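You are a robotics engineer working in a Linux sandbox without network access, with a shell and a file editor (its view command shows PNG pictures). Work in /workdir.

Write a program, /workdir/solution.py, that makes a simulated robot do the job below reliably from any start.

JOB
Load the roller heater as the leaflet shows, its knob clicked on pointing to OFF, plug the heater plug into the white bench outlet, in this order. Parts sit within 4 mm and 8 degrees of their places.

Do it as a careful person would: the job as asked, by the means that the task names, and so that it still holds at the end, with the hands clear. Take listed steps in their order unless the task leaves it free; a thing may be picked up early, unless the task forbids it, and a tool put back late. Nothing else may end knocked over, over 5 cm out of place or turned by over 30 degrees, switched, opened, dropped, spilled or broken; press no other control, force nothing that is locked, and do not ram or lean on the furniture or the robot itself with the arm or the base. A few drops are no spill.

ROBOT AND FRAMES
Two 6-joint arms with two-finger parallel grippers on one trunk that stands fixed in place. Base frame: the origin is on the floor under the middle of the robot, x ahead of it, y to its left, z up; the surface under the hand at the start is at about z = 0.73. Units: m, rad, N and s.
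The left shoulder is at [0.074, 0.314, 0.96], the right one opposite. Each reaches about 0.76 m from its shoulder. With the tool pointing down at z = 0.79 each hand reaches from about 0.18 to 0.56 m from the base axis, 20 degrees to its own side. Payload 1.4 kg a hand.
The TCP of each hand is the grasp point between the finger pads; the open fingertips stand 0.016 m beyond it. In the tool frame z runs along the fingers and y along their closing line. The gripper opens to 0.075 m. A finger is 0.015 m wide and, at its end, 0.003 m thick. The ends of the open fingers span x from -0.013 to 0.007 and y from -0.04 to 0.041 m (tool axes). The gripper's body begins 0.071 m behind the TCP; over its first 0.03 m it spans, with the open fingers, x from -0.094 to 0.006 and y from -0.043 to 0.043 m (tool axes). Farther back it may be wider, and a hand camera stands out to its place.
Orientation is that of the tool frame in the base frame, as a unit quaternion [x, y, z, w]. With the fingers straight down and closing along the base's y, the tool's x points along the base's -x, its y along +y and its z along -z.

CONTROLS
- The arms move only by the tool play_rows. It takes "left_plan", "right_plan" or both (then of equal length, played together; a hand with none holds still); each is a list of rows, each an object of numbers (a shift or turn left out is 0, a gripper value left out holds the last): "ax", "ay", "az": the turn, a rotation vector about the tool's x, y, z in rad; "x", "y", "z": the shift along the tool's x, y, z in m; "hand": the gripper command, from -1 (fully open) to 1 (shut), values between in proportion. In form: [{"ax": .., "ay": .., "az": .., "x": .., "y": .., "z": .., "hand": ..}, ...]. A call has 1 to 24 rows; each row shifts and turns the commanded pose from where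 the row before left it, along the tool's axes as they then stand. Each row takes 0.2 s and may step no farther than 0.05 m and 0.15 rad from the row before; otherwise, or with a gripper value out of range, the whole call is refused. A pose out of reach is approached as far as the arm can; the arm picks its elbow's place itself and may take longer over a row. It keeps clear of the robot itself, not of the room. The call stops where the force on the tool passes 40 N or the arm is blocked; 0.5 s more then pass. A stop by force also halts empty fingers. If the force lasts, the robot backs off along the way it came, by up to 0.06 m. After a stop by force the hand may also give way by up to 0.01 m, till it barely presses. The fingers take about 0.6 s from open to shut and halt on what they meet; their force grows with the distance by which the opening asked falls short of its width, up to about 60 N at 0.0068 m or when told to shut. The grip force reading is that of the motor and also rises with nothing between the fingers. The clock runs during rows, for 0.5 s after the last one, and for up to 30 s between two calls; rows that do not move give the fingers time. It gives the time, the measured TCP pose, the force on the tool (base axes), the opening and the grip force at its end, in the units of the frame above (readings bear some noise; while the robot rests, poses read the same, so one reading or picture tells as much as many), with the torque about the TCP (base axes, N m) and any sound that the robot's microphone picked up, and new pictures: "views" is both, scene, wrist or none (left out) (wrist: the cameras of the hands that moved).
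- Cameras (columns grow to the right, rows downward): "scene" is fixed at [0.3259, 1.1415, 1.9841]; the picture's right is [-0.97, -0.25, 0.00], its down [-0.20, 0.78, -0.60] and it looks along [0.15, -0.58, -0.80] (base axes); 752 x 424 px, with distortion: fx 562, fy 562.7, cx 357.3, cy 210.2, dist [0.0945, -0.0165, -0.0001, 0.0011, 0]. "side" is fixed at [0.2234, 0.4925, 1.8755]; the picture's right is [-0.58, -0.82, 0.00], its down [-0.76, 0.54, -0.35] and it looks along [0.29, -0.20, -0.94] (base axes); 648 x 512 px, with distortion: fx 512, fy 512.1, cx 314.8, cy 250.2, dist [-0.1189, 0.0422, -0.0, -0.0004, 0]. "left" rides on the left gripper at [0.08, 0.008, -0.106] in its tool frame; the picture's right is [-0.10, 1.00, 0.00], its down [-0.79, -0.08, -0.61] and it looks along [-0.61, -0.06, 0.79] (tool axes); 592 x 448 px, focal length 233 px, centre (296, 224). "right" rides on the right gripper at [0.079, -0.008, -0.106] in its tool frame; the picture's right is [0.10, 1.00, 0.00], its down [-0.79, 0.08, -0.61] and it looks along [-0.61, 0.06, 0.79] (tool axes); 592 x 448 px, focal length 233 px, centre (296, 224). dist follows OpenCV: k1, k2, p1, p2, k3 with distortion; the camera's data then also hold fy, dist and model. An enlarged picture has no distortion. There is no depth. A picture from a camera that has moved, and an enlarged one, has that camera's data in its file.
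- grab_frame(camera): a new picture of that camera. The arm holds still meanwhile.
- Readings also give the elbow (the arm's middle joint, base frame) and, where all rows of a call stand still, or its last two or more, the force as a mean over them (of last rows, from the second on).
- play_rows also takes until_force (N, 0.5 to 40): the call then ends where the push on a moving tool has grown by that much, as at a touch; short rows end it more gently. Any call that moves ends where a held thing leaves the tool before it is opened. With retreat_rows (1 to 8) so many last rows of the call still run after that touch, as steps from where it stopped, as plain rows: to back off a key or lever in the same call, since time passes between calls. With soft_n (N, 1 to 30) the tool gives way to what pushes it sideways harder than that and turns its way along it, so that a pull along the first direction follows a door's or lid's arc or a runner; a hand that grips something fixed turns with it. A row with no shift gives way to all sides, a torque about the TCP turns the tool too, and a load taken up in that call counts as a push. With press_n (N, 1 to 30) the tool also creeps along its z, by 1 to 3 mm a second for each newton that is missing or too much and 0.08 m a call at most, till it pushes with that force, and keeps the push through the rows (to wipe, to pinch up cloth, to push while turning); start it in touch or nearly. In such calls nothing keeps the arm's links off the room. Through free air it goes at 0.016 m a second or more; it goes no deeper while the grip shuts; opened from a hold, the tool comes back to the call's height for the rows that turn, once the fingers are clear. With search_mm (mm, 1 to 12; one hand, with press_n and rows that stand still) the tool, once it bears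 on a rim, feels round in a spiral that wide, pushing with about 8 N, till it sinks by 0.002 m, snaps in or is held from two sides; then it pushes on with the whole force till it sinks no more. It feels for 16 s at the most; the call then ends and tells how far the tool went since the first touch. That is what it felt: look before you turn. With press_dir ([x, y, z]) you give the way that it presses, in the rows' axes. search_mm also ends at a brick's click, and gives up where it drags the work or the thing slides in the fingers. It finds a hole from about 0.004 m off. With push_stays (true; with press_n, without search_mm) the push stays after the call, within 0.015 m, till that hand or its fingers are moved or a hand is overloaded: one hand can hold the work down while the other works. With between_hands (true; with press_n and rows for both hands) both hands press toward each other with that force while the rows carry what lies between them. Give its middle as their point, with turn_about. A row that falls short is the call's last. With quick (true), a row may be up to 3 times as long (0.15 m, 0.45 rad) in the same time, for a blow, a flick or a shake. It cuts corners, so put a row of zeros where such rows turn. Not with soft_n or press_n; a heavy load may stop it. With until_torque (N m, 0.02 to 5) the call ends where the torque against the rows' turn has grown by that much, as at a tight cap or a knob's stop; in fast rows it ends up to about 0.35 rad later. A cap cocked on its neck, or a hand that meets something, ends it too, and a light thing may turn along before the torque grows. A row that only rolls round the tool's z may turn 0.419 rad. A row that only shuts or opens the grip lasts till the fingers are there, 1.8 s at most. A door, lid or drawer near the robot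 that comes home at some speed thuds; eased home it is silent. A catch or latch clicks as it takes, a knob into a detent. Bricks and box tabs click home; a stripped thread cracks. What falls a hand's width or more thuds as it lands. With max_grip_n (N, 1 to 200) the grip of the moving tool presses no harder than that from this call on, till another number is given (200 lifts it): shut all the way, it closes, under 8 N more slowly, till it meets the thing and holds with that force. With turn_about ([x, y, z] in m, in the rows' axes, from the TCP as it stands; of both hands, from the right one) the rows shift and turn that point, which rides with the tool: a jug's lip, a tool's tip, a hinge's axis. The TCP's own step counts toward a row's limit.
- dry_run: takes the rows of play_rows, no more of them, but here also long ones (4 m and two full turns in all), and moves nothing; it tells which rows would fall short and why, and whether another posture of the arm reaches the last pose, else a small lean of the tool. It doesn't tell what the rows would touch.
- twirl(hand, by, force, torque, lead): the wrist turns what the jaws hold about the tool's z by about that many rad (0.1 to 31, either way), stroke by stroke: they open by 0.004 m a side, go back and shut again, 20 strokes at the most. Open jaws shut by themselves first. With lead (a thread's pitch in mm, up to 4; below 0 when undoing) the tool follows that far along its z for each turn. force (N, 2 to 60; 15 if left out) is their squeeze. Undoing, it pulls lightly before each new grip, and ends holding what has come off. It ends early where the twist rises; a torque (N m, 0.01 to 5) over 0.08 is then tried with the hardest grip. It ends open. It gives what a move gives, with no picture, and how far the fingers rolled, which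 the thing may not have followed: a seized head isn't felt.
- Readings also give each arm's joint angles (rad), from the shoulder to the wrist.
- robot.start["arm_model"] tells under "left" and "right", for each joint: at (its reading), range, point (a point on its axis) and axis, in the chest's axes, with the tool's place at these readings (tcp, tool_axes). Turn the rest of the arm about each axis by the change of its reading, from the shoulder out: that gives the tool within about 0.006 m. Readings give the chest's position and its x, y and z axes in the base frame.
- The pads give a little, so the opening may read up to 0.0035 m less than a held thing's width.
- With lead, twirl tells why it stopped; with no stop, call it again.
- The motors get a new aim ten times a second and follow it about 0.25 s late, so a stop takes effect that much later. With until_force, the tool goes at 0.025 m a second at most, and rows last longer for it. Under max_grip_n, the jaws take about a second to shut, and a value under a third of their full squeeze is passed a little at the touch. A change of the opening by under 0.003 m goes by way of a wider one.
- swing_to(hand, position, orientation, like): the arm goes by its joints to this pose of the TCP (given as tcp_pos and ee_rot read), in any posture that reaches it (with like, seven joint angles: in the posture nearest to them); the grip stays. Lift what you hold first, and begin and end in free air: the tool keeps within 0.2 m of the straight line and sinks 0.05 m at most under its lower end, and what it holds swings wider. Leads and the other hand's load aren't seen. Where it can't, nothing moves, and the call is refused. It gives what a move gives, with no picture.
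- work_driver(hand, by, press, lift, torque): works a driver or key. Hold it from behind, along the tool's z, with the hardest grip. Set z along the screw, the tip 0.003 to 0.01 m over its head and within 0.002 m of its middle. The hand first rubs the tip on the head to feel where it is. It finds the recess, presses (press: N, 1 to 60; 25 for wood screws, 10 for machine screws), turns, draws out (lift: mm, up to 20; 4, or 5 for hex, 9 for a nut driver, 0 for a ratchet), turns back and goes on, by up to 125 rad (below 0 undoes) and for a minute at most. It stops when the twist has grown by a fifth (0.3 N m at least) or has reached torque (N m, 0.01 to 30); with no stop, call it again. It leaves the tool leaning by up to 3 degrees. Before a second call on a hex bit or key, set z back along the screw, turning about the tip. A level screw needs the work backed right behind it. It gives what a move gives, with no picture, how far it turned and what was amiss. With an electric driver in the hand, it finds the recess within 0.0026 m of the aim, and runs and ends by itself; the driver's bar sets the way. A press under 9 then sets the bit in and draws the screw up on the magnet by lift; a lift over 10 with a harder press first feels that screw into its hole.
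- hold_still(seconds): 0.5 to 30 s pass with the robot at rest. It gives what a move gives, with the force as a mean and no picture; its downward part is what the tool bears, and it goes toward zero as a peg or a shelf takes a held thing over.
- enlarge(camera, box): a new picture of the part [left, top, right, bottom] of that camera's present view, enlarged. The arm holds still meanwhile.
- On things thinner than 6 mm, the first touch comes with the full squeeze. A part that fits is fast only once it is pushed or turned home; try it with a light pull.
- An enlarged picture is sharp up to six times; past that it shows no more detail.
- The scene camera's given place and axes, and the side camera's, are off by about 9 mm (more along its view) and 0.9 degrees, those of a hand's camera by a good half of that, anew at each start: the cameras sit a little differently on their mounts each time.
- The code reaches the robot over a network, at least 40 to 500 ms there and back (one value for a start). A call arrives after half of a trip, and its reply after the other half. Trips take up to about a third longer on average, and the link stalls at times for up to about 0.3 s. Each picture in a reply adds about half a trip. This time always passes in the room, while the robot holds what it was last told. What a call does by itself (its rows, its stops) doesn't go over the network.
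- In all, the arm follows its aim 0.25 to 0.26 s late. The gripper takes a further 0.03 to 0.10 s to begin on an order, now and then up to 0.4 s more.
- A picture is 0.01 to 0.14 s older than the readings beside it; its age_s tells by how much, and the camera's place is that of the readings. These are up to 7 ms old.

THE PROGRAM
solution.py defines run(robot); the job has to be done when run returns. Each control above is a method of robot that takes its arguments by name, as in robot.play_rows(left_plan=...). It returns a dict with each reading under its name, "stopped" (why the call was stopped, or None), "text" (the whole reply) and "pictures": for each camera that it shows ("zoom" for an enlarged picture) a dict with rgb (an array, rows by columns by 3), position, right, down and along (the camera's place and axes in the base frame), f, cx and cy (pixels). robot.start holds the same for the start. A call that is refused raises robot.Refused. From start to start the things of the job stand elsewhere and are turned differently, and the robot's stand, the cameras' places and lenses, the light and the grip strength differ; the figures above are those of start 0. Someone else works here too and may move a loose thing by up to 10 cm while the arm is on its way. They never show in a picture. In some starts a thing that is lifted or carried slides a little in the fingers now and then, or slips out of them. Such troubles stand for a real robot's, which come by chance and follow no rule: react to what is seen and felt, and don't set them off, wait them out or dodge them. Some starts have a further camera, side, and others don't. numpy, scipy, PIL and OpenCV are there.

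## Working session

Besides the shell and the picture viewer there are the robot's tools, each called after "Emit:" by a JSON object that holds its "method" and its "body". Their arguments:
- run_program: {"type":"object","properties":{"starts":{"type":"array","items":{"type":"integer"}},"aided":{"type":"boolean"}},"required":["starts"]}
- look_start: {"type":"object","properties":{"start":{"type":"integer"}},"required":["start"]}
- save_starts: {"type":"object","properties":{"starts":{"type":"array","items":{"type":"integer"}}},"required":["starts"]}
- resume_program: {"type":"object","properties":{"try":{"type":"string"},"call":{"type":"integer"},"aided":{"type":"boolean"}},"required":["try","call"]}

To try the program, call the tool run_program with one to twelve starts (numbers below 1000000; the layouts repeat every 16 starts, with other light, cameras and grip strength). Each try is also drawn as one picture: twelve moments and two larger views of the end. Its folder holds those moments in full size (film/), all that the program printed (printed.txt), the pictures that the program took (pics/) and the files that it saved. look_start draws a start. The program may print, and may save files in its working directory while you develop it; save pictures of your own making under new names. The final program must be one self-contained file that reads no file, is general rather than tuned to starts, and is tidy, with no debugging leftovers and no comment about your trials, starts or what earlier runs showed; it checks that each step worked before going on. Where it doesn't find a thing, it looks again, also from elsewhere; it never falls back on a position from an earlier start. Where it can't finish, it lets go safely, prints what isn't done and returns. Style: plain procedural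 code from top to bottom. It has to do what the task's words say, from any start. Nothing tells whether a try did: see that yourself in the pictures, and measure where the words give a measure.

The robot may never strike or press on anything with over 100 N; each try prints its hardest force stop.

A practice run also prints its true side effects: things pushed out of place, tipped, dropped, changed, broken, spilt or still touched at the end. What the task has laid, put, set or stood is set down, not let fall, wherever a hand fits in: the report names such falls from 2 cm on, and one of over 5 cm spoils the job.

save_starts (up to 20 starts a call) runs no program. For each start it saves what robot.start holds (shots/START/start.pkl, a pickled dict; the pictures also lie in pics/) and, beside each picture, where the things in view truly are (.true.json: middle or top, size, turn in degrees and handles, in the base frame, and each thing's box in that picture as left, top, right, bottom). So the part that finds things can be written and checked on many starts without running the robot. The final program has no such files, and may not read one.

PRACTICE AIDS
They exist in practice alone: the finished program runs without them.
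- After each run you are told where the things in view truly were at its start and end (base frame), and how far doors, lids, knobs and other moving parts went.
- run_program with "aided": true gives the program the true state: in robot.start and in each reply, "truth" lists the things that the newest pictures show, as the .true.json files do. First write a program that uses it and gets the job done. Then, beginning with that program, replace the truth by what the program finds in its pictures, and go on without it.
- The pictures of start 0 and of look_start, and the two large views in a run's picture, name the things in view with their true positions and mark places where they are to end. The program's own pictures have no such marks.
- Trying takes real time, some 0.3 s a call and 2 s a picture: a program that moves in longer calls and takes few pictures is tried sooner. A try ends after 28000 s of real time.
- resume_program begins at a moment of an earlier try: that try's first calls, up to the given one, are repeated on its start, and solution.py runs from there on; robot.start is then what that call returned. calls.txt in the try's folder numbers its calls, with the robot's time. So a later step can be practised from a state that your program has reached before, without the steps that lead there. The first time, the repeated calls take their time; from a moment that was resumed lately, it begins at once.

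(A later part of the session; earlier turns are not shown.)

```bash
cd /workdir && ls && cat build.py && wc -l src/* && python build.py final && grep -n "note(\|dump(\|DBG\|open(" solution.py; wc -l solution.py
```

```text
H.pkl
build.py
cal2.pkl
dev.py
devlib.py
e1.py
e2.py
e3.py
e4.py
ex
harness.py
hm.py
kin.py
lg.sh
m.png
mklay.py
mont.py
old
pics
runs
shots
show.py
solution.py
src
start0
sub.py
summ.py
t1.py
t10.py
t11.py
t12.py
t13.py
t14.py
t15.py
t16.py
t17.py
t18.py
t19.py
t2.py
t20.py
t21.py
t22.py
t23.py
t24.py
t25.py
t26.py
t27.py
t28.py
t29.py
t3.py
t30.py
t31.py
t32.py
t33.py
t34.py
t35.py
t36.py
t37.py
t38.py
t39.py
t4.py
t40.py
t41.py
t42.py
t43.py
t44.py
t45.py
t46.py
t47.py
t48.py
t49.py
t5.py
t50.py
t51.py
t52.py
t53.py
t54.py
t55.py
t56.py
t57.py
t58.py
t59.py
t6.py
t60.py
t61.py
t62.py
t63.py
t64.py
t65.py
t66.py
t67.py
t68.py
t69.py
t7.py
t70.py
t71.py
t72.py
t73.py
t74.py
t75.py
t8.py
t80.py
t81.py
t82.py
t83.py
t84.py
t85.py
t86.py
t9.py
t9b.py
t9c.py
tmp
truth.pkl
vis.py
"""build.py EXPERIMENT.py [STATE.pkl]  -> solution.py for practice;  build.py final -> the clean program"""
import sys,glob,re,pickle,base64,zlib
src=''.join(open(f).read() for f in sorted(glob.glob('/workdir/src/*.py')))
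if sys.argv[1]=='final':
    out=''.join(l for l in src.splitlines(True) if '#DBG' not in l).rstrip()+'\n'
else:
    out=src.replace('def run(robot):','def run_job(robot):')+open('/workdir/harness.py').read()
    if len(sys.argv)>2:
        d=pickle.load(open(sys.argv[2],'rb'));d={k:d[k] for k in('ARMS','WORLD','n')}
        out+='import base64,zlib\n_S=_pk.loads(zlib.decompress(base64.b64decode(%r)))\n'%base64.b64encode(zlib.compress(pickle.dumps(d)))
        out+='def restore():\n    ARMS.update(_S["ARMS"]);WORLD.update(_S["WORLD"]);_LOG["n"]=_S["n"]\n'
    out+=open(sys.argv[1]).read()+'''
def run(robot):
    import traceback
    try: experiment(_Spy(robot))
    except Exception: note(traceback.format_exc()); print(traceback.format_exc()[-600:])
    note("end")
'''
compile(out,'solution.py','exec');open('/workdir/solution.py','w').write(out)
    96 src/10_base.py
   127 src/20_arm.py
   136 src/25_shapes.py
   319 src/30_vision.py
   290 src/35_move.py
   129 src/40_calib.py
   227 src/42_find.py
   138 src/44_things.py
   178 src/45_survey.py
   143 src/55_plan.py
   290 src/60_handle.py
   123 src/70_jobs.py
   162 src/80_plug.py
    32 src/90_run.py
  2390 total
2337 solution.py
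```

Emit:
{"method": "run_program", "body": {"starts": [608,609,610,611,612,613,614,615,616,618,620,622]}}

```text
start 608: the program ran to its end; ended at 841 s after 526 calls; force stops 0; side effects: none; picture: runs/046_start608/film.png
truly, at the start (base frame, m): large heated roller middle [0.477, 0.337, 0.761], turned -142.0 degrees; large heated roller middle [0.433, 0.075, 0.761], turned -24.0 degrees; large heated roller middle [0.508, 0.097, 0.761], turned -69.0 degrees; large heated roller middle [0.436, -0.225, 0.761], turned 172.0 degrees; medium heated roller middle [0.479, -0.094, 0.761], turned 158.0 degrees; medium heated roller middle [0.441, 0.292, 0.761], turned 103.0 degrees; medium heated roller middle [0.376, 0.279, 0.761], turned 64.0 degrees; medium heated roller middle [0.454, 0.406, 0.761], turned -67.0 degrees; small heated roller middle [0.417, 0.215, 0.761], turned -25.0 degrees; small heated roller middle [0.397, -0.074, 0.761], turned -104.0 degrees; small heated roller middle [0.34, 0.004, 0.761], turned -75.0 degrees; small heated roller middle [0.335, -0.125, 0.761], turned 124.0 degrees; small heated roller middle [0.365, 0.099, 0.761], turned 174.0 degrees; roller pin pot middle [0.486, 0.692, 0.752], turned 125.0 degrees; clear roller cover middle [0.648, 0.608, 0.779], turned -100.0 degrees; heat knob middle [0.381, 0.443, 0.739], turned 22.0 degrees
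truly, at the end (base frame, m): large heated roller middle [0.629, 0.227, 0.803], turned 179.0 degrees; large heated roller middle [0.638, 0.282, 0.803], turned -7.0 degrees; large heated roller middle [0.648, 0.336, 0.803], turned -62.0 degrees; large heated roller middle [0.659, 0.39, 0.803], turned -154.0 degrees; medium heated roller middle [0.605, 0.4, 0.803], turned -165.0 degrees; medium heated roller middle [0.586, 0.292, 0.803], turned 90.0 degrees; medium heated roller middle [0.576, 0.237, 0.803], turned 61.0 degrees; medium heated roller middle [0.595, 0.346, 0.803], turned -83.0 degrees; small heated roller middle [0.529, 0.243, 0.803], turned -18.0 degrees; small heated roller middle [0.552, 0.369, 0.803], turned -68.0 degrees; small heated roller middle [0.544, 0.327, 0.803], turned -38.0 degrees; small heated roller middle [0.56, 0.412, 0.803], turned 170.0 degrees; small heated roller middle [0.537, 0.285, 0.803], turned -169.0 degrees; roller pin pot middle [0.612, 0.16, 0.774], turned 92.0 degrees; clear roller cover middle [0.595, 0.317, 0.815], turned -100.0 degrees; heat knob middle [0.524, 0.177, 0.775], turned -101.0 degrees
The heater is loaded and plugged in.

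start 609: the program ran to its end; ended at 1062 s after 636 calls; force stops 0; side effects: none; picture: runs/046_start609/film.png
truly, at the start (base frame, m): large heated roller middle [0.33, 0.051, 0.761], turned 64.0 degrees; large heated roller middle [0.377, -0.134, 0.761], turned 84.0 degrees; large heated roller middle [0.713, 0.347, 0.761], turned -116.0 degrees; large heated roller middle [0.297, -0.083, 0.761], turned -55.0 degrees; medium heated roller middle [0.513, -0.08, 0.761], turned -48.0 degrees; medium heated roller middle [0.737, 0.131, 0.761], turned 143.0 degrees; medium heated roller middle [0.447, 0.154, 0.761], turned -94.0 degrees; medium heated roller middle [0.389, 0.265, 0.761], turned -14.0 degrees; small heated roller middle [0.367, 0.118, 0.761], turned 38.0 degrees; small heated roller middle [0.517, 0.13, 0.761], turned 170.0 degrees; small heated roller middle [0.441, 0.387, 0.761], turned 1.0 degrees; small heated roller middle [0.494, 0.025, 0.761], turned -97.0 degrees; small heated roller middle [0.356, 0.313, 0.761], turned 96.0 degrees; roller pin pot middle [0.408, 0.491, 0.752], turned -127.0 degrees; clear roller cover middle [0.621, 0.697, 0.779], turned -93.0 degrees; heat knob middle [0.457, 0.444, 0.739], turned 51.0 degrees
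truly, at the end (base frame, m): large heated roller middle [0.638, 0.353, 0.803], turned 93.0 degrees; large heated roller middle [0.658, 0.46, 0.803], turned 133.0 degrees; large heated roller middle [0.629, 0.298, 0.803], turned -109.0 degrees; large heated roller middle [0.648, 0.407, 0.803], turned -7.0 degrees; medium heated roller middle [0.605, 0.47, 0.803], turned -14.0 degrees; medium heated roller middle [0.596, 0.416, 0.803], turned 141.0 degrees; medium heated roller middle [0.586, 0.362, 0.803], turned -85.0 degrees; medium heated roller middle [0.576, 0.308, 0.803], turned 4.0 degrees; small heated roller middle [0.544, 0.398, 0.803], turned 58.0 degrees; small heated roller middle [0.552, 0.44, 0.803], turned 179.0 degrees; small heated roller middle [0.537, 0.355, 0.803], turned -20.0 degrees; small heated roller middle [0.56, 0.482, 0.803], turned -80.0 degrees; small heated roller middle [0.529, 0.313, 0.803], turned 95.0 degrees; roller pin pot middle [0.612, 0.231, 0.774], turned -148.0 degrees; clear roller cover middle [0.596, 0.389, 0.815], turned -100.0 degrees; heat knob middle [0.524, 0.248, 0.775], turned -102.0 degrees
The heater is loaded and plugged in.

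start 610: the program ran to its end; ended at 1086 s after 562 calls; force stops 0; side effects: none; picture: runs/046_start610/film.png
truly, at the start (base frame, m): large heated roller middle [0.442, -0.094, 0.761], turned -117.0 degrees; large heated roller middle [0.344, 0.052, 0.761], turned -35.0 degrees; large heated roller middle [0.403, 0.113, 0.761], turned 99.0 degrees; large heated roller middle [0.461, -0.193, 0.761], turned -52.0 degrees; medium heated roller middle [0.359, -0.028, 0.761], turned 80.0 degrees; medium heated roller middle [0.507, -0.013, 0.761], turned 134.0 degrees; medium heated roller middle [0.632, -0.248, 0.761], turned 97.0 degrees; medium heated roller middle [0.395, 0.379, 0.761], turned -28.0 degrees; small heated roller middle [0.413, -0.28, 0.761], turned -171.0 degrees; small heated roller middle [0.34, -0.106, 0.761], turned 141.0 degrees; small heated roller middle [0.354, -0.178, 0.761], turned 53.0 degrees; small heated roller middle [0.431, 0.199, 0.761], turned 62.0 degrees; small heated roller middle [0.305, -0.133, 0.761], turned -156.0 degrees; roller pin pot middle [0.483, 0.654, 0.752], turned -117.0 degrees; clear roller cover middle [0.632, 0.551, 0.779], turned -104.0 degrees; heat knob middle [0.471, 0.447, 0.739], turned 125.0 degrees
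truly, at the end (base frame, m): large heated roller middle [0.648, 0.265, 0.803], turned -88.0 degrees; large heated roller middle [0.639, 0.211, 0.803], turned -16.0 degrees; large heated roller middle [0.629, 0.157, 0.803], turned 118.0 degrees; large heated roller middle [0.658, 0.319, 0.803], turned -29.0 degrees; medium heated roller middle [0.586, 0.221, 0.803], turned 111.0 degrees; medium heated roller middle [0.595, 0.275, 0.803], turned 164.0 degrees; medium heated roller middle [0.605, 0.329, 0.803], turned 156.0 degrees; medium heated roller middle [0.576, 0.166, 0.803], turned -48.0 degrees; small heated roller middle [0.559, 0.341, 0.803], turned -120.0 degrees; small heated roller middle [0.537, 0.214, 0.803], turned -111.0 degrees; small heated roller middle [0.552, 0.298, 0.803], turned 102.0 degrees; small heated roller middle [0.528, 0.172, 0.803], turned 71.0 degrees; small heated roller middle [0.544, 0.256, 0.803], turned -117.0 degrees; roller pin pot middle [0.612, 0.09, 0.774], turned -147.0 degrees; clear roller cover middle [0.596, 0.247, 0.815], turned -101.0 degrees; heat knob middle [0.524, 0.107, 0.775], turned -101.0 degrees
The heater is loaded and plugged in.

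start 611: the program ran to its end; ended at 830 s after 496 calls; force stops 0; side effects: none; picture: runs/046_start611/film.png
truly, at the start (base frame, m): large heated roller middle [0.35, 0.126, 0.761], turned -117.0 degrees; large heated roller middle [0.405, 0.067, 0.761], turned 56.0 degrees; large heated roller middle [0.37, 0.195, 0.761], turned 131.0 degrees; large heated roller middle [0.287, -0.008, 0.761], turned 176.0 degrees; medium heated roller middle [0.395, -0.063, 0.761], turned 141.0 degrees; medium heated roller middle [0.379, 0.439, 0.761], turned 35.0 degrees; medium heated roller middle [0.324, -0.092, 0.761], turned -119.0 degrees; medium heated roller middle [0.469, 0.021, 0.761], turned -147.0 degrees; small heated roller middle [0.476, -0.219, 0.761], turned 164.0 degrees; small heated roller middle [0.335, 0.039, 0.761], turned 67.0 degrees; small heated roller middle [0.344, 0.261, 0.761], turned 77.0 degrees; small heated roller middle [0.264, 0.054, 0.761], turned -21.0 degrees; small heated roller middle [0.428, -0.007, 0.761], turned -108.0 degrees; roller pin pot middle [0.423, 0.714, 0.752], turned -158.0 degrees; clear roller cover middle [0.576, 0.754, 0.779], turned 135.0 degrees; heat knob middle [0.523, 0.553, 0.739], turned -62.0 degrees
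truly, at the end (base frame, m): large heated roller middle [0.603, 0.317, 0.803], turned -39.0 degrees; large heated roller middle [0.613, 0.371, 0.803], turned 125.0 degrees; large heated roller middle [0.593, 0.264, 0.803], turned 157.0 degrees; large heated roller middle [0.623, 0.425, 0.803], turned -76.0 degrees; medium heated roller middle [0.56, 0.381, 0.803], turned 170.0 degrees; medium heated roller middle [0.54, 0.273, 0.803], turned 14.0 degrees; medium heated roller middle [0.57, 0.435, 0.803], turned -70.0 degrees; medium heated roller middle [0.55, 0.327, 0.803], turned -157.0 degrees; small heated roller middle [0.525, 0.447, 0.803], turned -155.0 degrees; small heated roller middle [0.501, 0.32, 0.803], turned 96.0 degrees; small heated roller middle [0.494, 0.278, 0.803], turned 107.0 degrees; small heated roller middle [0.509, 0.363, 0.803], turned 37.0 degrees; small heated roller middle [0.517, 0.405, 0.803], turned -80.0 degrees; roller pin pot middle [0.578, 0.196, 0.774], turned 163.0 degrees; clear roller cover middle [0.56, 0.352, 0.815], turned 80.0 degrees; heat knob middle [0.488, 0.213, 0.775], turned -99.0 degrees
The heater is loaded and plugged in.

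start 612: the program ran to its end; ended at 1163 s after 546 calls; force stops 0; side effects: none; picture: runs/046_start612/film.png
truly, at the start (base frame, m): large heated roller middle [0.375, 0.026, 0.761], turned -83.0 degrees; large heated roller middle [0.445, -0.233, 0.761], turned -51.0 degrees; large heated roller middle [0.312, -0.118, 0.761], turned -77.0 degrees; large heated roller middle [0.462, -0.085, 0.761], turned 112.0 degrees; medium heated roller middle [0.437, 0.097, 0.761], turned 95.0 degrees; medium heated roller middle [0.513, 0.07, 0.761], turned -110.0 degrees; medium heated roller middle [0.764, 0.182, 0.761], turned 42.0 degrees; medium heated roller middle [0.455, 0.228, 0.761], turned 167.0 degrees; small heated roller middle [0.444, 0.339, 0.761], turned -112.0 degrees; small heated roller middle [0.367, 0.136, 0.761], turned -93.0 degrees; small heated roller middle [0.496, -0.033, 0.761], turned 26.0 degrees; small heated roller middle [0.61, -0.225, 0.761], turned 69.0 degrees; small heated roller middle [0.485, -0.173, 0.761], turned 75.0 degrees; roller pin pot middle [0.455, 0.437, 0.752], turned -82.0 degrees; clear roller cover middle [0.647, 0.623, 0.779], turned -100.0 degrees; heat knob middle [0.434, 0.583, 0.739], turned 161.0 degrees
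truly, at the end (base frame, m): large heated roller middle [0.628, 0.228, 0.803], turned -54.0 degrees; large heated roller middle [0.659, 0.39, 0.803], turned -12.0 degrees; large heated roller middle [0.648, 0.336, 0.803], turned -39.0 degrees; large heated roller middle [0.638, 0.282, 0.803], turned 121.0 degrees; medium heated roller middle [0.595, 0.345, 0.803], turned 114.0 degrees; medium heated roller middle [0.605, 0.4, 0.803], turned -91.0 degrees; medium heated roller middle [0.576, 0.237, 0.803], turned 2.0 degrees; medium heated roller middle [0.586, 0.291, 0.803], turned 166.0 degrees; small heated roller middle [0.528, 0.242, 0.803], turned -122.0 degrees; small heated roller middle [0.537, 0.285, 0.803], turned -74.0 degrees; small heated roller middle [0.544, 0.327, 0.803], turned 55.0 degrees; small heated roller middle [0.56, 0.412, 0.803], turned 128.0 degrees; small heated roller middle [0.552, 0.37, 0.803], turned 114.0 degrees; roller pin pot middle [0.612, 0.161, 0.774], turned -93.0 degrees; clear roller cover middle [0.595, 0.317, 0.815], turned -100.0 degrees; heat knob middle [0.524, 0.177, 0.775], turned -100.0 degrees
The heater is loaded and plugged in.

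start 613: the program ran to its end; ended at 911 s after 524 calls; force stops 0; side effects: none; picture: runs/046_start613/film.png
truly, at the start (base frame, m): large heated roller middle [0.381, 0.25, 0.761], turned -34.0 degrees; large heated roller middle [0.412, -0.173, 0.761], turned -62.0 degrees; large heated roller middle [0.719, 0.15, 0.761], turned -103.0 degrees; large heated roller middle [0.362, -0.049, 0.761], turned -24.0 degrees; medium heated roller middle [0.494, 0.031, 0.761], turned -172.0 degrees; medium heated roller middle [0.44, 0.309, 0.761], turned -7.0 degrees; medium heated roller middle [0.289, 0.129, 0.761], turned -162.0 degrees; medium heated roller middle [0.4, 0.028, 0.761], turned -22.0 degrees; small heated roller middle [0.394, 0.352, 0.761], turned 170.0 degrees; small heated roller middle [0.47, -0.259, 0.761], turned 161.0 degrees; small heated roller middle [0.357, 0.19, 0.761], turned 43.0 degrees; small heated roller middle [0.321, -0.172, 0.761], turned -38.0 degrees; small heated roller middle [0.564, -0.257, 0.761], turned -40.0 degrees; roller pin pot middle [0.498, 0.527, 0.752], turned 145.0 degrees; clear roller cover middle [0.607, 0.651, 0.779], turned 132.0 degrees; heat knob middle [0.454, 0.449, 0.739], turned -20.0 degrees
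truly, at the end (base frame, m): large heated roller middle [0.593, 0.193, 0.803], turned -21.0 degrees; large heated roller middle [0.612, 0.301, 0.803], turned -21.0 degrees; large heated roller middle [0.623, 0.355, 0.803], turned -121.0 degrees; large heated roller middle [0.603, 0.247, 0.803], turned 10.0 degrees; medium heated roller middle [0.57, 0.364, 0.803], turned -150.0 degrees; medium heated roller middle [0.54, 0.202, 0.803], turned -13.0 degrees; medium heated roller middle [0.55, 0.256, 0.803], turned -110.0 degrees; medium heated roller middle [0.56, 0.311, 0.803], turned 11.0 degrees; small heated roller middle [0.493, 0.207, 0.803], turned 152.0 degrees; small heated roller middle [0.517, 0.334, 0.803], turned -155.0 degrees; small heated roller middle [0.501, 0.249, 0.803], turned 46.0 degrees; small heated roller middle [0.509, 0.291, 0.803], turned 15.0 degrees; small heated roller middle [0.525, 0.376, 0.803], turned 26.0 degrees; roller pin pot middle [0.578, 0.126, 0.774], turned 127.0 degrees; clear roller cover middle [0.56, 0.282, 0.815], turned 80.0 degrees; heat knob middle [0.488, 0.142, 0.775], turned -101.0 degrees
The heater is loaded and plugged in.

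start 614: the program ran to its end; ended at 908 s after 513 calls; force stops 0; side effects: none; picture: runs/046_start614/film.png
truly, at the start (base frame, m): large heated roller middle [0.401, -0.078, 0.761], turned -87.0 degrees; large heated roller middle [0.379, -0.211, 0.761], turned -6.0 degrees; large heated roller middle [0.436, 0.313, 0.761], turned 99.0 degrees; large heated roller middle [0.427, -0.288, 0.761], turned -38.0 degrees; medium heated roller middle [0.522, -0.032, 0.761], turned -27.0 degrees; medium heated roller middle [0.396, 0.187, 0.761], turned 124.0 degrees; medium heated roller middle [0.46, -0.137, 0.761], turned 66.0 degrees; medium heated roller middle [0.322, -0.138, 0.761], turned -36.0 degrees; small heated roller middle [0.523, -0.114, 0.761], turned -20.0 degrees; small heated roller middle [0.695, 0.02, 0.761], turned -124.0 degrees; small heated roller middle [0.484, -0.208, 0.761], turned 125.0 degrees; small heated roller middle [0.445, 0.039, 0.761], turned -169.0 degrees; small heated roller middle [0.573, -0.285, 0.761], turned 35.0 degrees; roller pin pot middle [0.512, 0.431, 0.752], turned 147.0 degrees; clear roller cover middle [0.646, 0.557, 0.779], turned -98.0 degrees; heat knob middle [0.461, 0.384, 0.739], turned -126.0 degrees
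truly, at the end (base frame, m): large heated roller middle [0.638, 0.211, 0.803], turned -57.0 degrees; large heated roller middle [0.648, 0.265, 0.803], turned 34.0 degrees; large heated roller middle [0.628, 0.157, 0.803], turned 80.0 degrees; large heated roller middle [0.659, 0.319, 0.803], turned 6.0 degrees; medium heated roller middle [0.586, 0.221, 0.803], turned -7.0 degrees; medium heated roller middle [0.575, 0.167, 0.803], turned 134.0 degrees; medium heated roller middle [0.595, 0.275, 0.803], turned 105.0 degrees; medium heated roller middle [0.605, 0.329, 0.803], turned 13.0 degrees; small heated roller middle [0.537, 0.214, 0.803], turned 0.0 degrees; small heated roller middle [0.552, 0.299, 0.803], turned -144.0 degrees; small heated roller middle [0.544, 0.257, 0.803], turned 155.0 degrees; small heated roller middle [0.529, 0.172, 0.803], turned -154.0 degrees; small heated roller middle [0.559, 0.341, 0.803], turned 96.0 degrees; roller pin pot middle [0.613, 0.09, 0.774], turned 137.0 degrees; clear roller cover middle [0.594, 0.246, 0.815], turned -100.0 degrees; heat knob middle [0.524, 0.107, 0.775], turned -101.0 degrees
The heater is loaded and plugged in.

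start 615: the program ran to its end; ended at 883 s after 513 calls; force stops 0; side effects: none; picture: runs/046_start615/film.png
truly, at the start (base frame, m): large heated roller middle [0.378, 0.239, 0.761], turned 96.0 degrees; large heated roller middle [0.397, 0.166, 0.761], turned 124.0 degrees; large heated roller middle [0.518, 0.016, 0.761], turned 27.0 degrees; large heated roller middle [0.502, -0.215, 0.761], turned 153.0 degrees; medium heated roller middle [0.378, 0.073, 0.761], turned -1.0 degrees; medium heated roller middle [0.432, 0.043, 0.761], turned -63.0 degrees; medium heated roller middle [0.419, -0.099, 0.761], turned 129.0 degrees; medium heated roller middle [0.441, 0.42, 0.761], turned -33.0 degrees; small heated roller middle [0.423, -0.186, 0.761], turned 52.0 degrees; small heated roller middle [0.484, -0.087, 0.761], turned 170.0 degrees; small heated roller middle [0.465, -0.008, 0.761], turned -65.0 degrees; small heated roller middle [0.424, -0.033, 0.761], turned 118.0 degrees; small heated roller middle [0.384, -0.262, 0.761], turned -89.0 degrees; roller pin pot middle [0.574, 0.446, 0.752], turned -94.0 degrees; clear roller cover middle [0.651, 0.64, 0.779], turned -83.0 degrees; heat knob middle [0.484, 0.378, 0.739], turned -112.0 degrees
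truly, at the end (base frame, m): large heated roller middle [0.628, 0.157, 0.803], turned 95.0 degrees; large heated roller middle [0.638, 0.211, 0.803], turned 117.0 degrees; large heated roller middle [0.648, 0.265, 0.803], turned 14.0 degrees; large heated roller middle [0.658, 0.32, 0.803], turned 161.0 degrees; medium heated roller middle [0.585, 0.22, 0.803], turned 25.0 degrees; medium heated roller middle [0.595, 0.275, 0.803], turned -35.0 degrees; medium heated roller middle [0.605, 0.329, 0.803], turned 176.0 degrees; medium heated roller middle [0.575, 0.167, 0.803], turned -65.0 degrees; small heated roller middle [0.552, 0.299, 0.803], turned 90.0 degrees; small heated roller middle [0.544, 0.256, 0.803], turned -171.0 degrees; small heated roller middle [0.529, 0.172, 0.803], turned -79.0 degrees; small heated roller middle [0.537, 0.214, 0.803], turned 146.0 degrees; small heated roller middle [0.56, 0.341, 0.803], turned -52.0 degrees; roller pin pot middle [0.612, 0.09, 0.774], turned -95.0 degrees; clear roller cover middle [0.596, 0.247, 0.815], turned -100.0 degrees; heat knob middle [0.524, 0.107, 0.775], turned -100.0 degrees
The heater is loaded and plugged in.

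start 616: the program ran to its end; ended at 1118 s after 607 calls; force stops 0; side effects: none; picture: runs/046_start616/film.png
truly, at the start (base frame, m): large heated roller middle [0.459, 0.346, 0.761], turned 177.0 degrees; large heated roller middle [0.402, 0.06, 0.761], turned 6.0 degrees; large heated roller middle [0.687, 0.092, 0.761], turned 43.0 degrees; large heated roller middle [0.511, 0.048, 0.761], turned -140.0 degrees; medium heated roller middle [0.685, -0.169, 0.761], turned 67.0 degrees; medium heated roller middle [0.39, -0.086, 0.761], turned 54.0 degrees; medium heated roller middle [0.361, -0.156, 0.761], turned -59.0 degrees; medium heated roller middle [0.505, 0.417, 0.761], turned -25.0 degrees; small heated roller middle [0.481, -0.036, 0.761], turned -66.0 degrees; small heated roller middle [0.423, 0.127, 0.761], turned -8.0 degrees; small heated roller middle [0.389, 0.258, 0.761], turned 16.0 degrees; small heated roller middle [0.44, -0.198, 0.761], turned -159.0 degrees; small heated roller middle [0.436, 0.229, 0.761], turned -37.0 degrees; roller pin pot middle [0.457, 0.454, 0.752], turned 116.0 degrees; clear roller cover middle [0.568, 0.66, 0.779], turned -92.0 degrees; heat knob middle [0.385, 0.362, 0.739], turned 123.0 degrees
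truly, at the end (base frame, m): large heated roller middle [0.628, 0.227, 0.803], turned 157.0 degrees; large heated roller middle [0.639, 0.282, 0.803], turned 15.0 degrees; large heated roller middle [0.658, 0.39, 0.803], turned 22.0 degrees; large heated roller middle [0.648, 0.336, 0.803], turned -128.0 degrees; medium heated roller middle [0.605, 0.4, 0.803], turned 133.0 degrees; medium heated roller middle [0.586, 0.292, 0.803], turned 95.0 degrees; medium heated roller middle [0.596, 0.346, 0.803], turned -10.0 degrees; medium heated roller middle [0.575, 0.237, 0.803], turned -20.0 degrees; small heated roller middle [0.552, 0.369, 0.803], turned -42.0 degrees; small heated roller middle [0.544, 0.327, 0.803], turned 12.0 degrees; small heated roller middle [0.529, 0.242, 0.803], turned 25.0 degrees; small heated roller middle [0.56, 0.412, 0.803], turned -119.0 degrees; small heated roller middle [0.537, 0.285, 0.803], turned -39.0 degrees; roller pin pot middle [0.612, 0.161, 0.774], turned 105.0 degrees; clear roller cover middle [0.595, 0.318, 0.815], turned -100.0 degrees; heat knob middle [0.524, 0.177, 0.775], turned -102.0 degrees
The heater is loaded and plugged in.

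start 618: the program ran to its end; ended at 951 s after 574 calls; force stops 0; side effects: none; picture: runs/046_start618/film.png
truly, at the start (base frame, m): large heated roller middle [0.361, -0.018, 0.761], turned -80.0 degrees; large heated roller middle [0.679, -0.143, 0.761], turned -29.0 degrees; large heated roller middle [0.513, 0.138, 0.761], turned -86.0 degrees; large heated roller middle [0.29, -0.078, 0.761], turned 144.0 degrees; medium heated roller middle [0.365, -0.157, 0.761], turned 72.0 degrees; medium heated roller middle [0.739, 0.278, 0.761], turned 134.0 degrees; medium heated roller middle [0.404, 0.309, 0.761], turned 17.0 degrees; medium heated roller middle [0.413, 0.233, 0.761], turned -7.0 degrees; small heated roller middle [0.461, 0.075, 0.761], turned 6.0 degrees; small heated roller middle [0.292, 0.066, 0.761], turned -112.0 degrees; small heated roller middle [0.488, -0.088, 0.761], turned -100.0 degrees; small heated roller middle [0.456, -0.017, 0.761], turned -102.0 degrees; small heated roller middle [0.466, 0.172, 0.761], turned -158.0 degrees; roller pin pot middle [0.391, 0.478, 0.752], turned -118.0 degrees; clear roller cover middle [0.585, 0.77, 0.779], turned -98.0 degrees; heat knob middle [0.416, 0.409, 0.739], turned -53.0 degrees
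truly, at the end (base frame, m): large heated roller middle [0.638, 0.353, 0.803], turned -49.0 degrees; large heated roller middle [0.659, 0.461, 0.803], turned 32.0 degrees; large heated roller middle [0.628, 0.299, 0.803], turned -66.0 degrees; large heated roller middle [0.648, 0.407, 0.803], turned -165.0 degrees; medium heated roller middle [0.605, 0.471, 0.803], turned 133.0 degrees; medium heated roller middle [0.596, 0.416, 0.803], turned 143.0 degrees; medium heated roller middle [0.576, 0.308, 0.803], turned 6.0 degrees; medium heated roller middle [0.586, 0.362, 0.803], turned -10.0 degrees; small heated roller middle [0.537, 0.356, 0.803], turned 26.0 degrees; small heated roller middle [0.544, 0.397, 0.803], turned -79.0 degrees; small heated roller middle [0.56, 0.482, 0.803], turned -84.0 degrees; small heated roller middle [0.552, 0.44, 0.803], turned -77.0 degrees; small heated roller middle [0.528, 0.313, 0.803], turned -138.0 degrees; roller pin pot middle [0.612, 0.231, 0.774], turned -127.0 degrees; clear roller cover middle [0.594, 0.388, 0.815], turned -100.0 degrees; heat knob middle [0.524, 0.248, 0.775], turned -101.0 degrees
The heater is loaded and plugged in.

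start 620: the program ran to its end; ended at 944 s after 543 calls; force stops 0; side effects: none; picture: runs/046_start620/film.png
truly, at the start (base frame, m): large heated roller middle [0.397, 0.197, 0.761], turned 118.0 degrees; large heated roller middle [0.382, -0.221, 0.761], turned 163.0 degrees; large heated roller middle [0.654, -0.176, 0.761], turned 82.0 degrees; large heated roller middle [0.486, 0.053, 0.761], turned -37.0 degrees; medium heated roller middle [0.465, -0.048, 0.761], turned 175.0 degrees; medium heated roller middle [0.45, 0.323, 0.761], turned -20.0 degrees; medium heated roller middle [0.418, -0.159, 0.761], turned 130.0 degrees; medium heated roller middle [0.338, 0.042, 0.761], turned -148.0 degrees; small heated roller middle [0.501, -0.084, 0.761], turned 122.0 degrees; small heated roller middle [0.553, -0.211, 0.761], turned -104.0 degrees; small heated roller middle [0.386, 0.085, 0.761], turned -38.0 degrees; small heated roller middle [0.525, -0.137, 0.761], turned 140.0 degrees; small heated roller middle [0.385, -0.121, 0.761], turned 140.0 degrees; roller pin pot middle [0.423, 0.493, 0.752], turned 139.0 degrees; clear roller cover middle [0.584, 0.652, 0.779], turned 59.0 degrees; heat knob middle [0.428, 0.389, 0.739], turned 61.0 degrees
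truly, at the end (base frame, m): large heated roller middle [0.628, 0.228, 0.803], turned 129.0 degrees; large heated roller middle [0.648, 0.336, 0.803], turned -138.0 degrees; large heated roller middle [0.658, 0.389, 0.803], turned 141.0 degrees; large heated roller middle [0.638, 0.282, 0.803], turned -27.0 degrees; medium heated roller middle [0.595, 0.345, 0.803], turned -154.0 degrees; medium heated roller middle [0.576, 0.237, 0.803], turned -30.0 degrees; medium heated roller middle [0.605, 0.4, 0.803], turned 170.0 degrees; medium heated roller middle [0.585, 0.292, 0.803], turned -118.0 degrees; small heated roller middle [0.537, 0.285, 0.803], turned 152.0 degrees; small heated roller middle [0.559, 0.412, 0.803], turned -64.0 degrees; small heated roller middle [0.529, 0.243, 0.803], turned -17.0 degrees; small heated roller middle [0.552, 0.369, 0.803], turned 170.0 degrees; small heated roller middle [0.544, 0.327, 0.803], turned 180.0 degrees; roller pin pot middle [0.612, 0.16, 0.774], turned 120.0 degrees; clear roller cover middle [0.595, 0.319, 0.815], turned 80.0 degrees; heat knob middle [0.524, 0.177, 0.775], turned -101.0 degrees
The heater is loaded and plugged in.

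start 622: the program ran to its end; ended at 1033 s after 565 calls; force stops 0; side effects: none; picture: runs/046_start622/film.png
truly, at the start (base frame, m): large heated roller middle [0.449, -0.087, 0.761], turned -82.0 degrees; large heated roller middle [0.399, 0.068, 0.761], turned -102.0 degrees; large heated roller middle [0.441, 0.253, 0.761], turned -166.0 degrees; large heated roller middle [0.481, -0.173, 0.761], turned -21.0 degrees; medium heated roller middle [0.388, -0.284, 0.761], turned 45.0 degrees; medium heated roller middle [0.363, -0.062, 0.761], turned 136.0 degrees; medium heated roller middle [0.32, -0.17, 0.761], turned -4.0 degrees; medium heated roller middle [0.781, 0.141, 0.761], turned 104.0 degrees; small heated roller middle [0.395, -0.209, 0.761], turned 153.0 degrees; small heated roller middle [0.495, 0.062, 0.761], turned -77.0 degrees; small heated roller middle [0.598, -0.291, 0.761], turned 57.0 degrees; small heated roller middle [0.388, -0.113, 0.761], turned -109.0 degrees; small heated roller middle [0.402, 0.164, 0.761], turned -126.0 degrees; roller pin pot middle [0.457, 0.365, 0.752], turned 82.0 degrees; clear roller cover middle [0.605, 0.566, 0.779], turned -127.0 degrees; heat knob middle [0.44, 0.474, 0.739], turned 53.0 degrees
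truly, at the end (base frame, m): large heated roller middle [0.649, 0.265, 0.803], turned -44.0 degrees; large heated roller middle [0.638, 0.211, 0.803], turned -92.0 degrees; large heated roller middle [0.628, 0.157, 0.803], turned -176.0 degrees; large heated roller middle [0.658, 0.32, 0.803], turned 18.0 degrees; medium heated roller middle [0.606, 0.329, 0.803], turned 103.0 degrees; medium heated roller middle [0.585, 0.221, 0.803], turned 164.0 degrees; medium heated roller middle [0.595, 0.275, 0.803], turned 45.0 degrees; medium heated roller middle [0.576, 0.166, 0.803], turned 73.0 degrees; small heated roller middle [0.552, 0.298, 0.803], turned -167.0 degrees; small heated roller middle [0.537, 0.214, 0.803], turned -19.0 degrees; small heated roller middle [0.56, 0.341, 0.803], turned 126.0 degrees; small heated roller middle [0.544, 0.256, 0.803], turned -81.0 degrees; small heated roller middle [0.529, 0.172, 0.803], turned -117.0 degrees; roller pin pot middle [0.612, 0.091, 0.774], turned 81.0 degrees; clear roller cover middle [0.594, 0.247, 0.815], turned 80.0 degrees; heat knob middle [0.523, 0.107, 0.775], turned -101.0 degrees
The heater is loaded and plugged in.
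```

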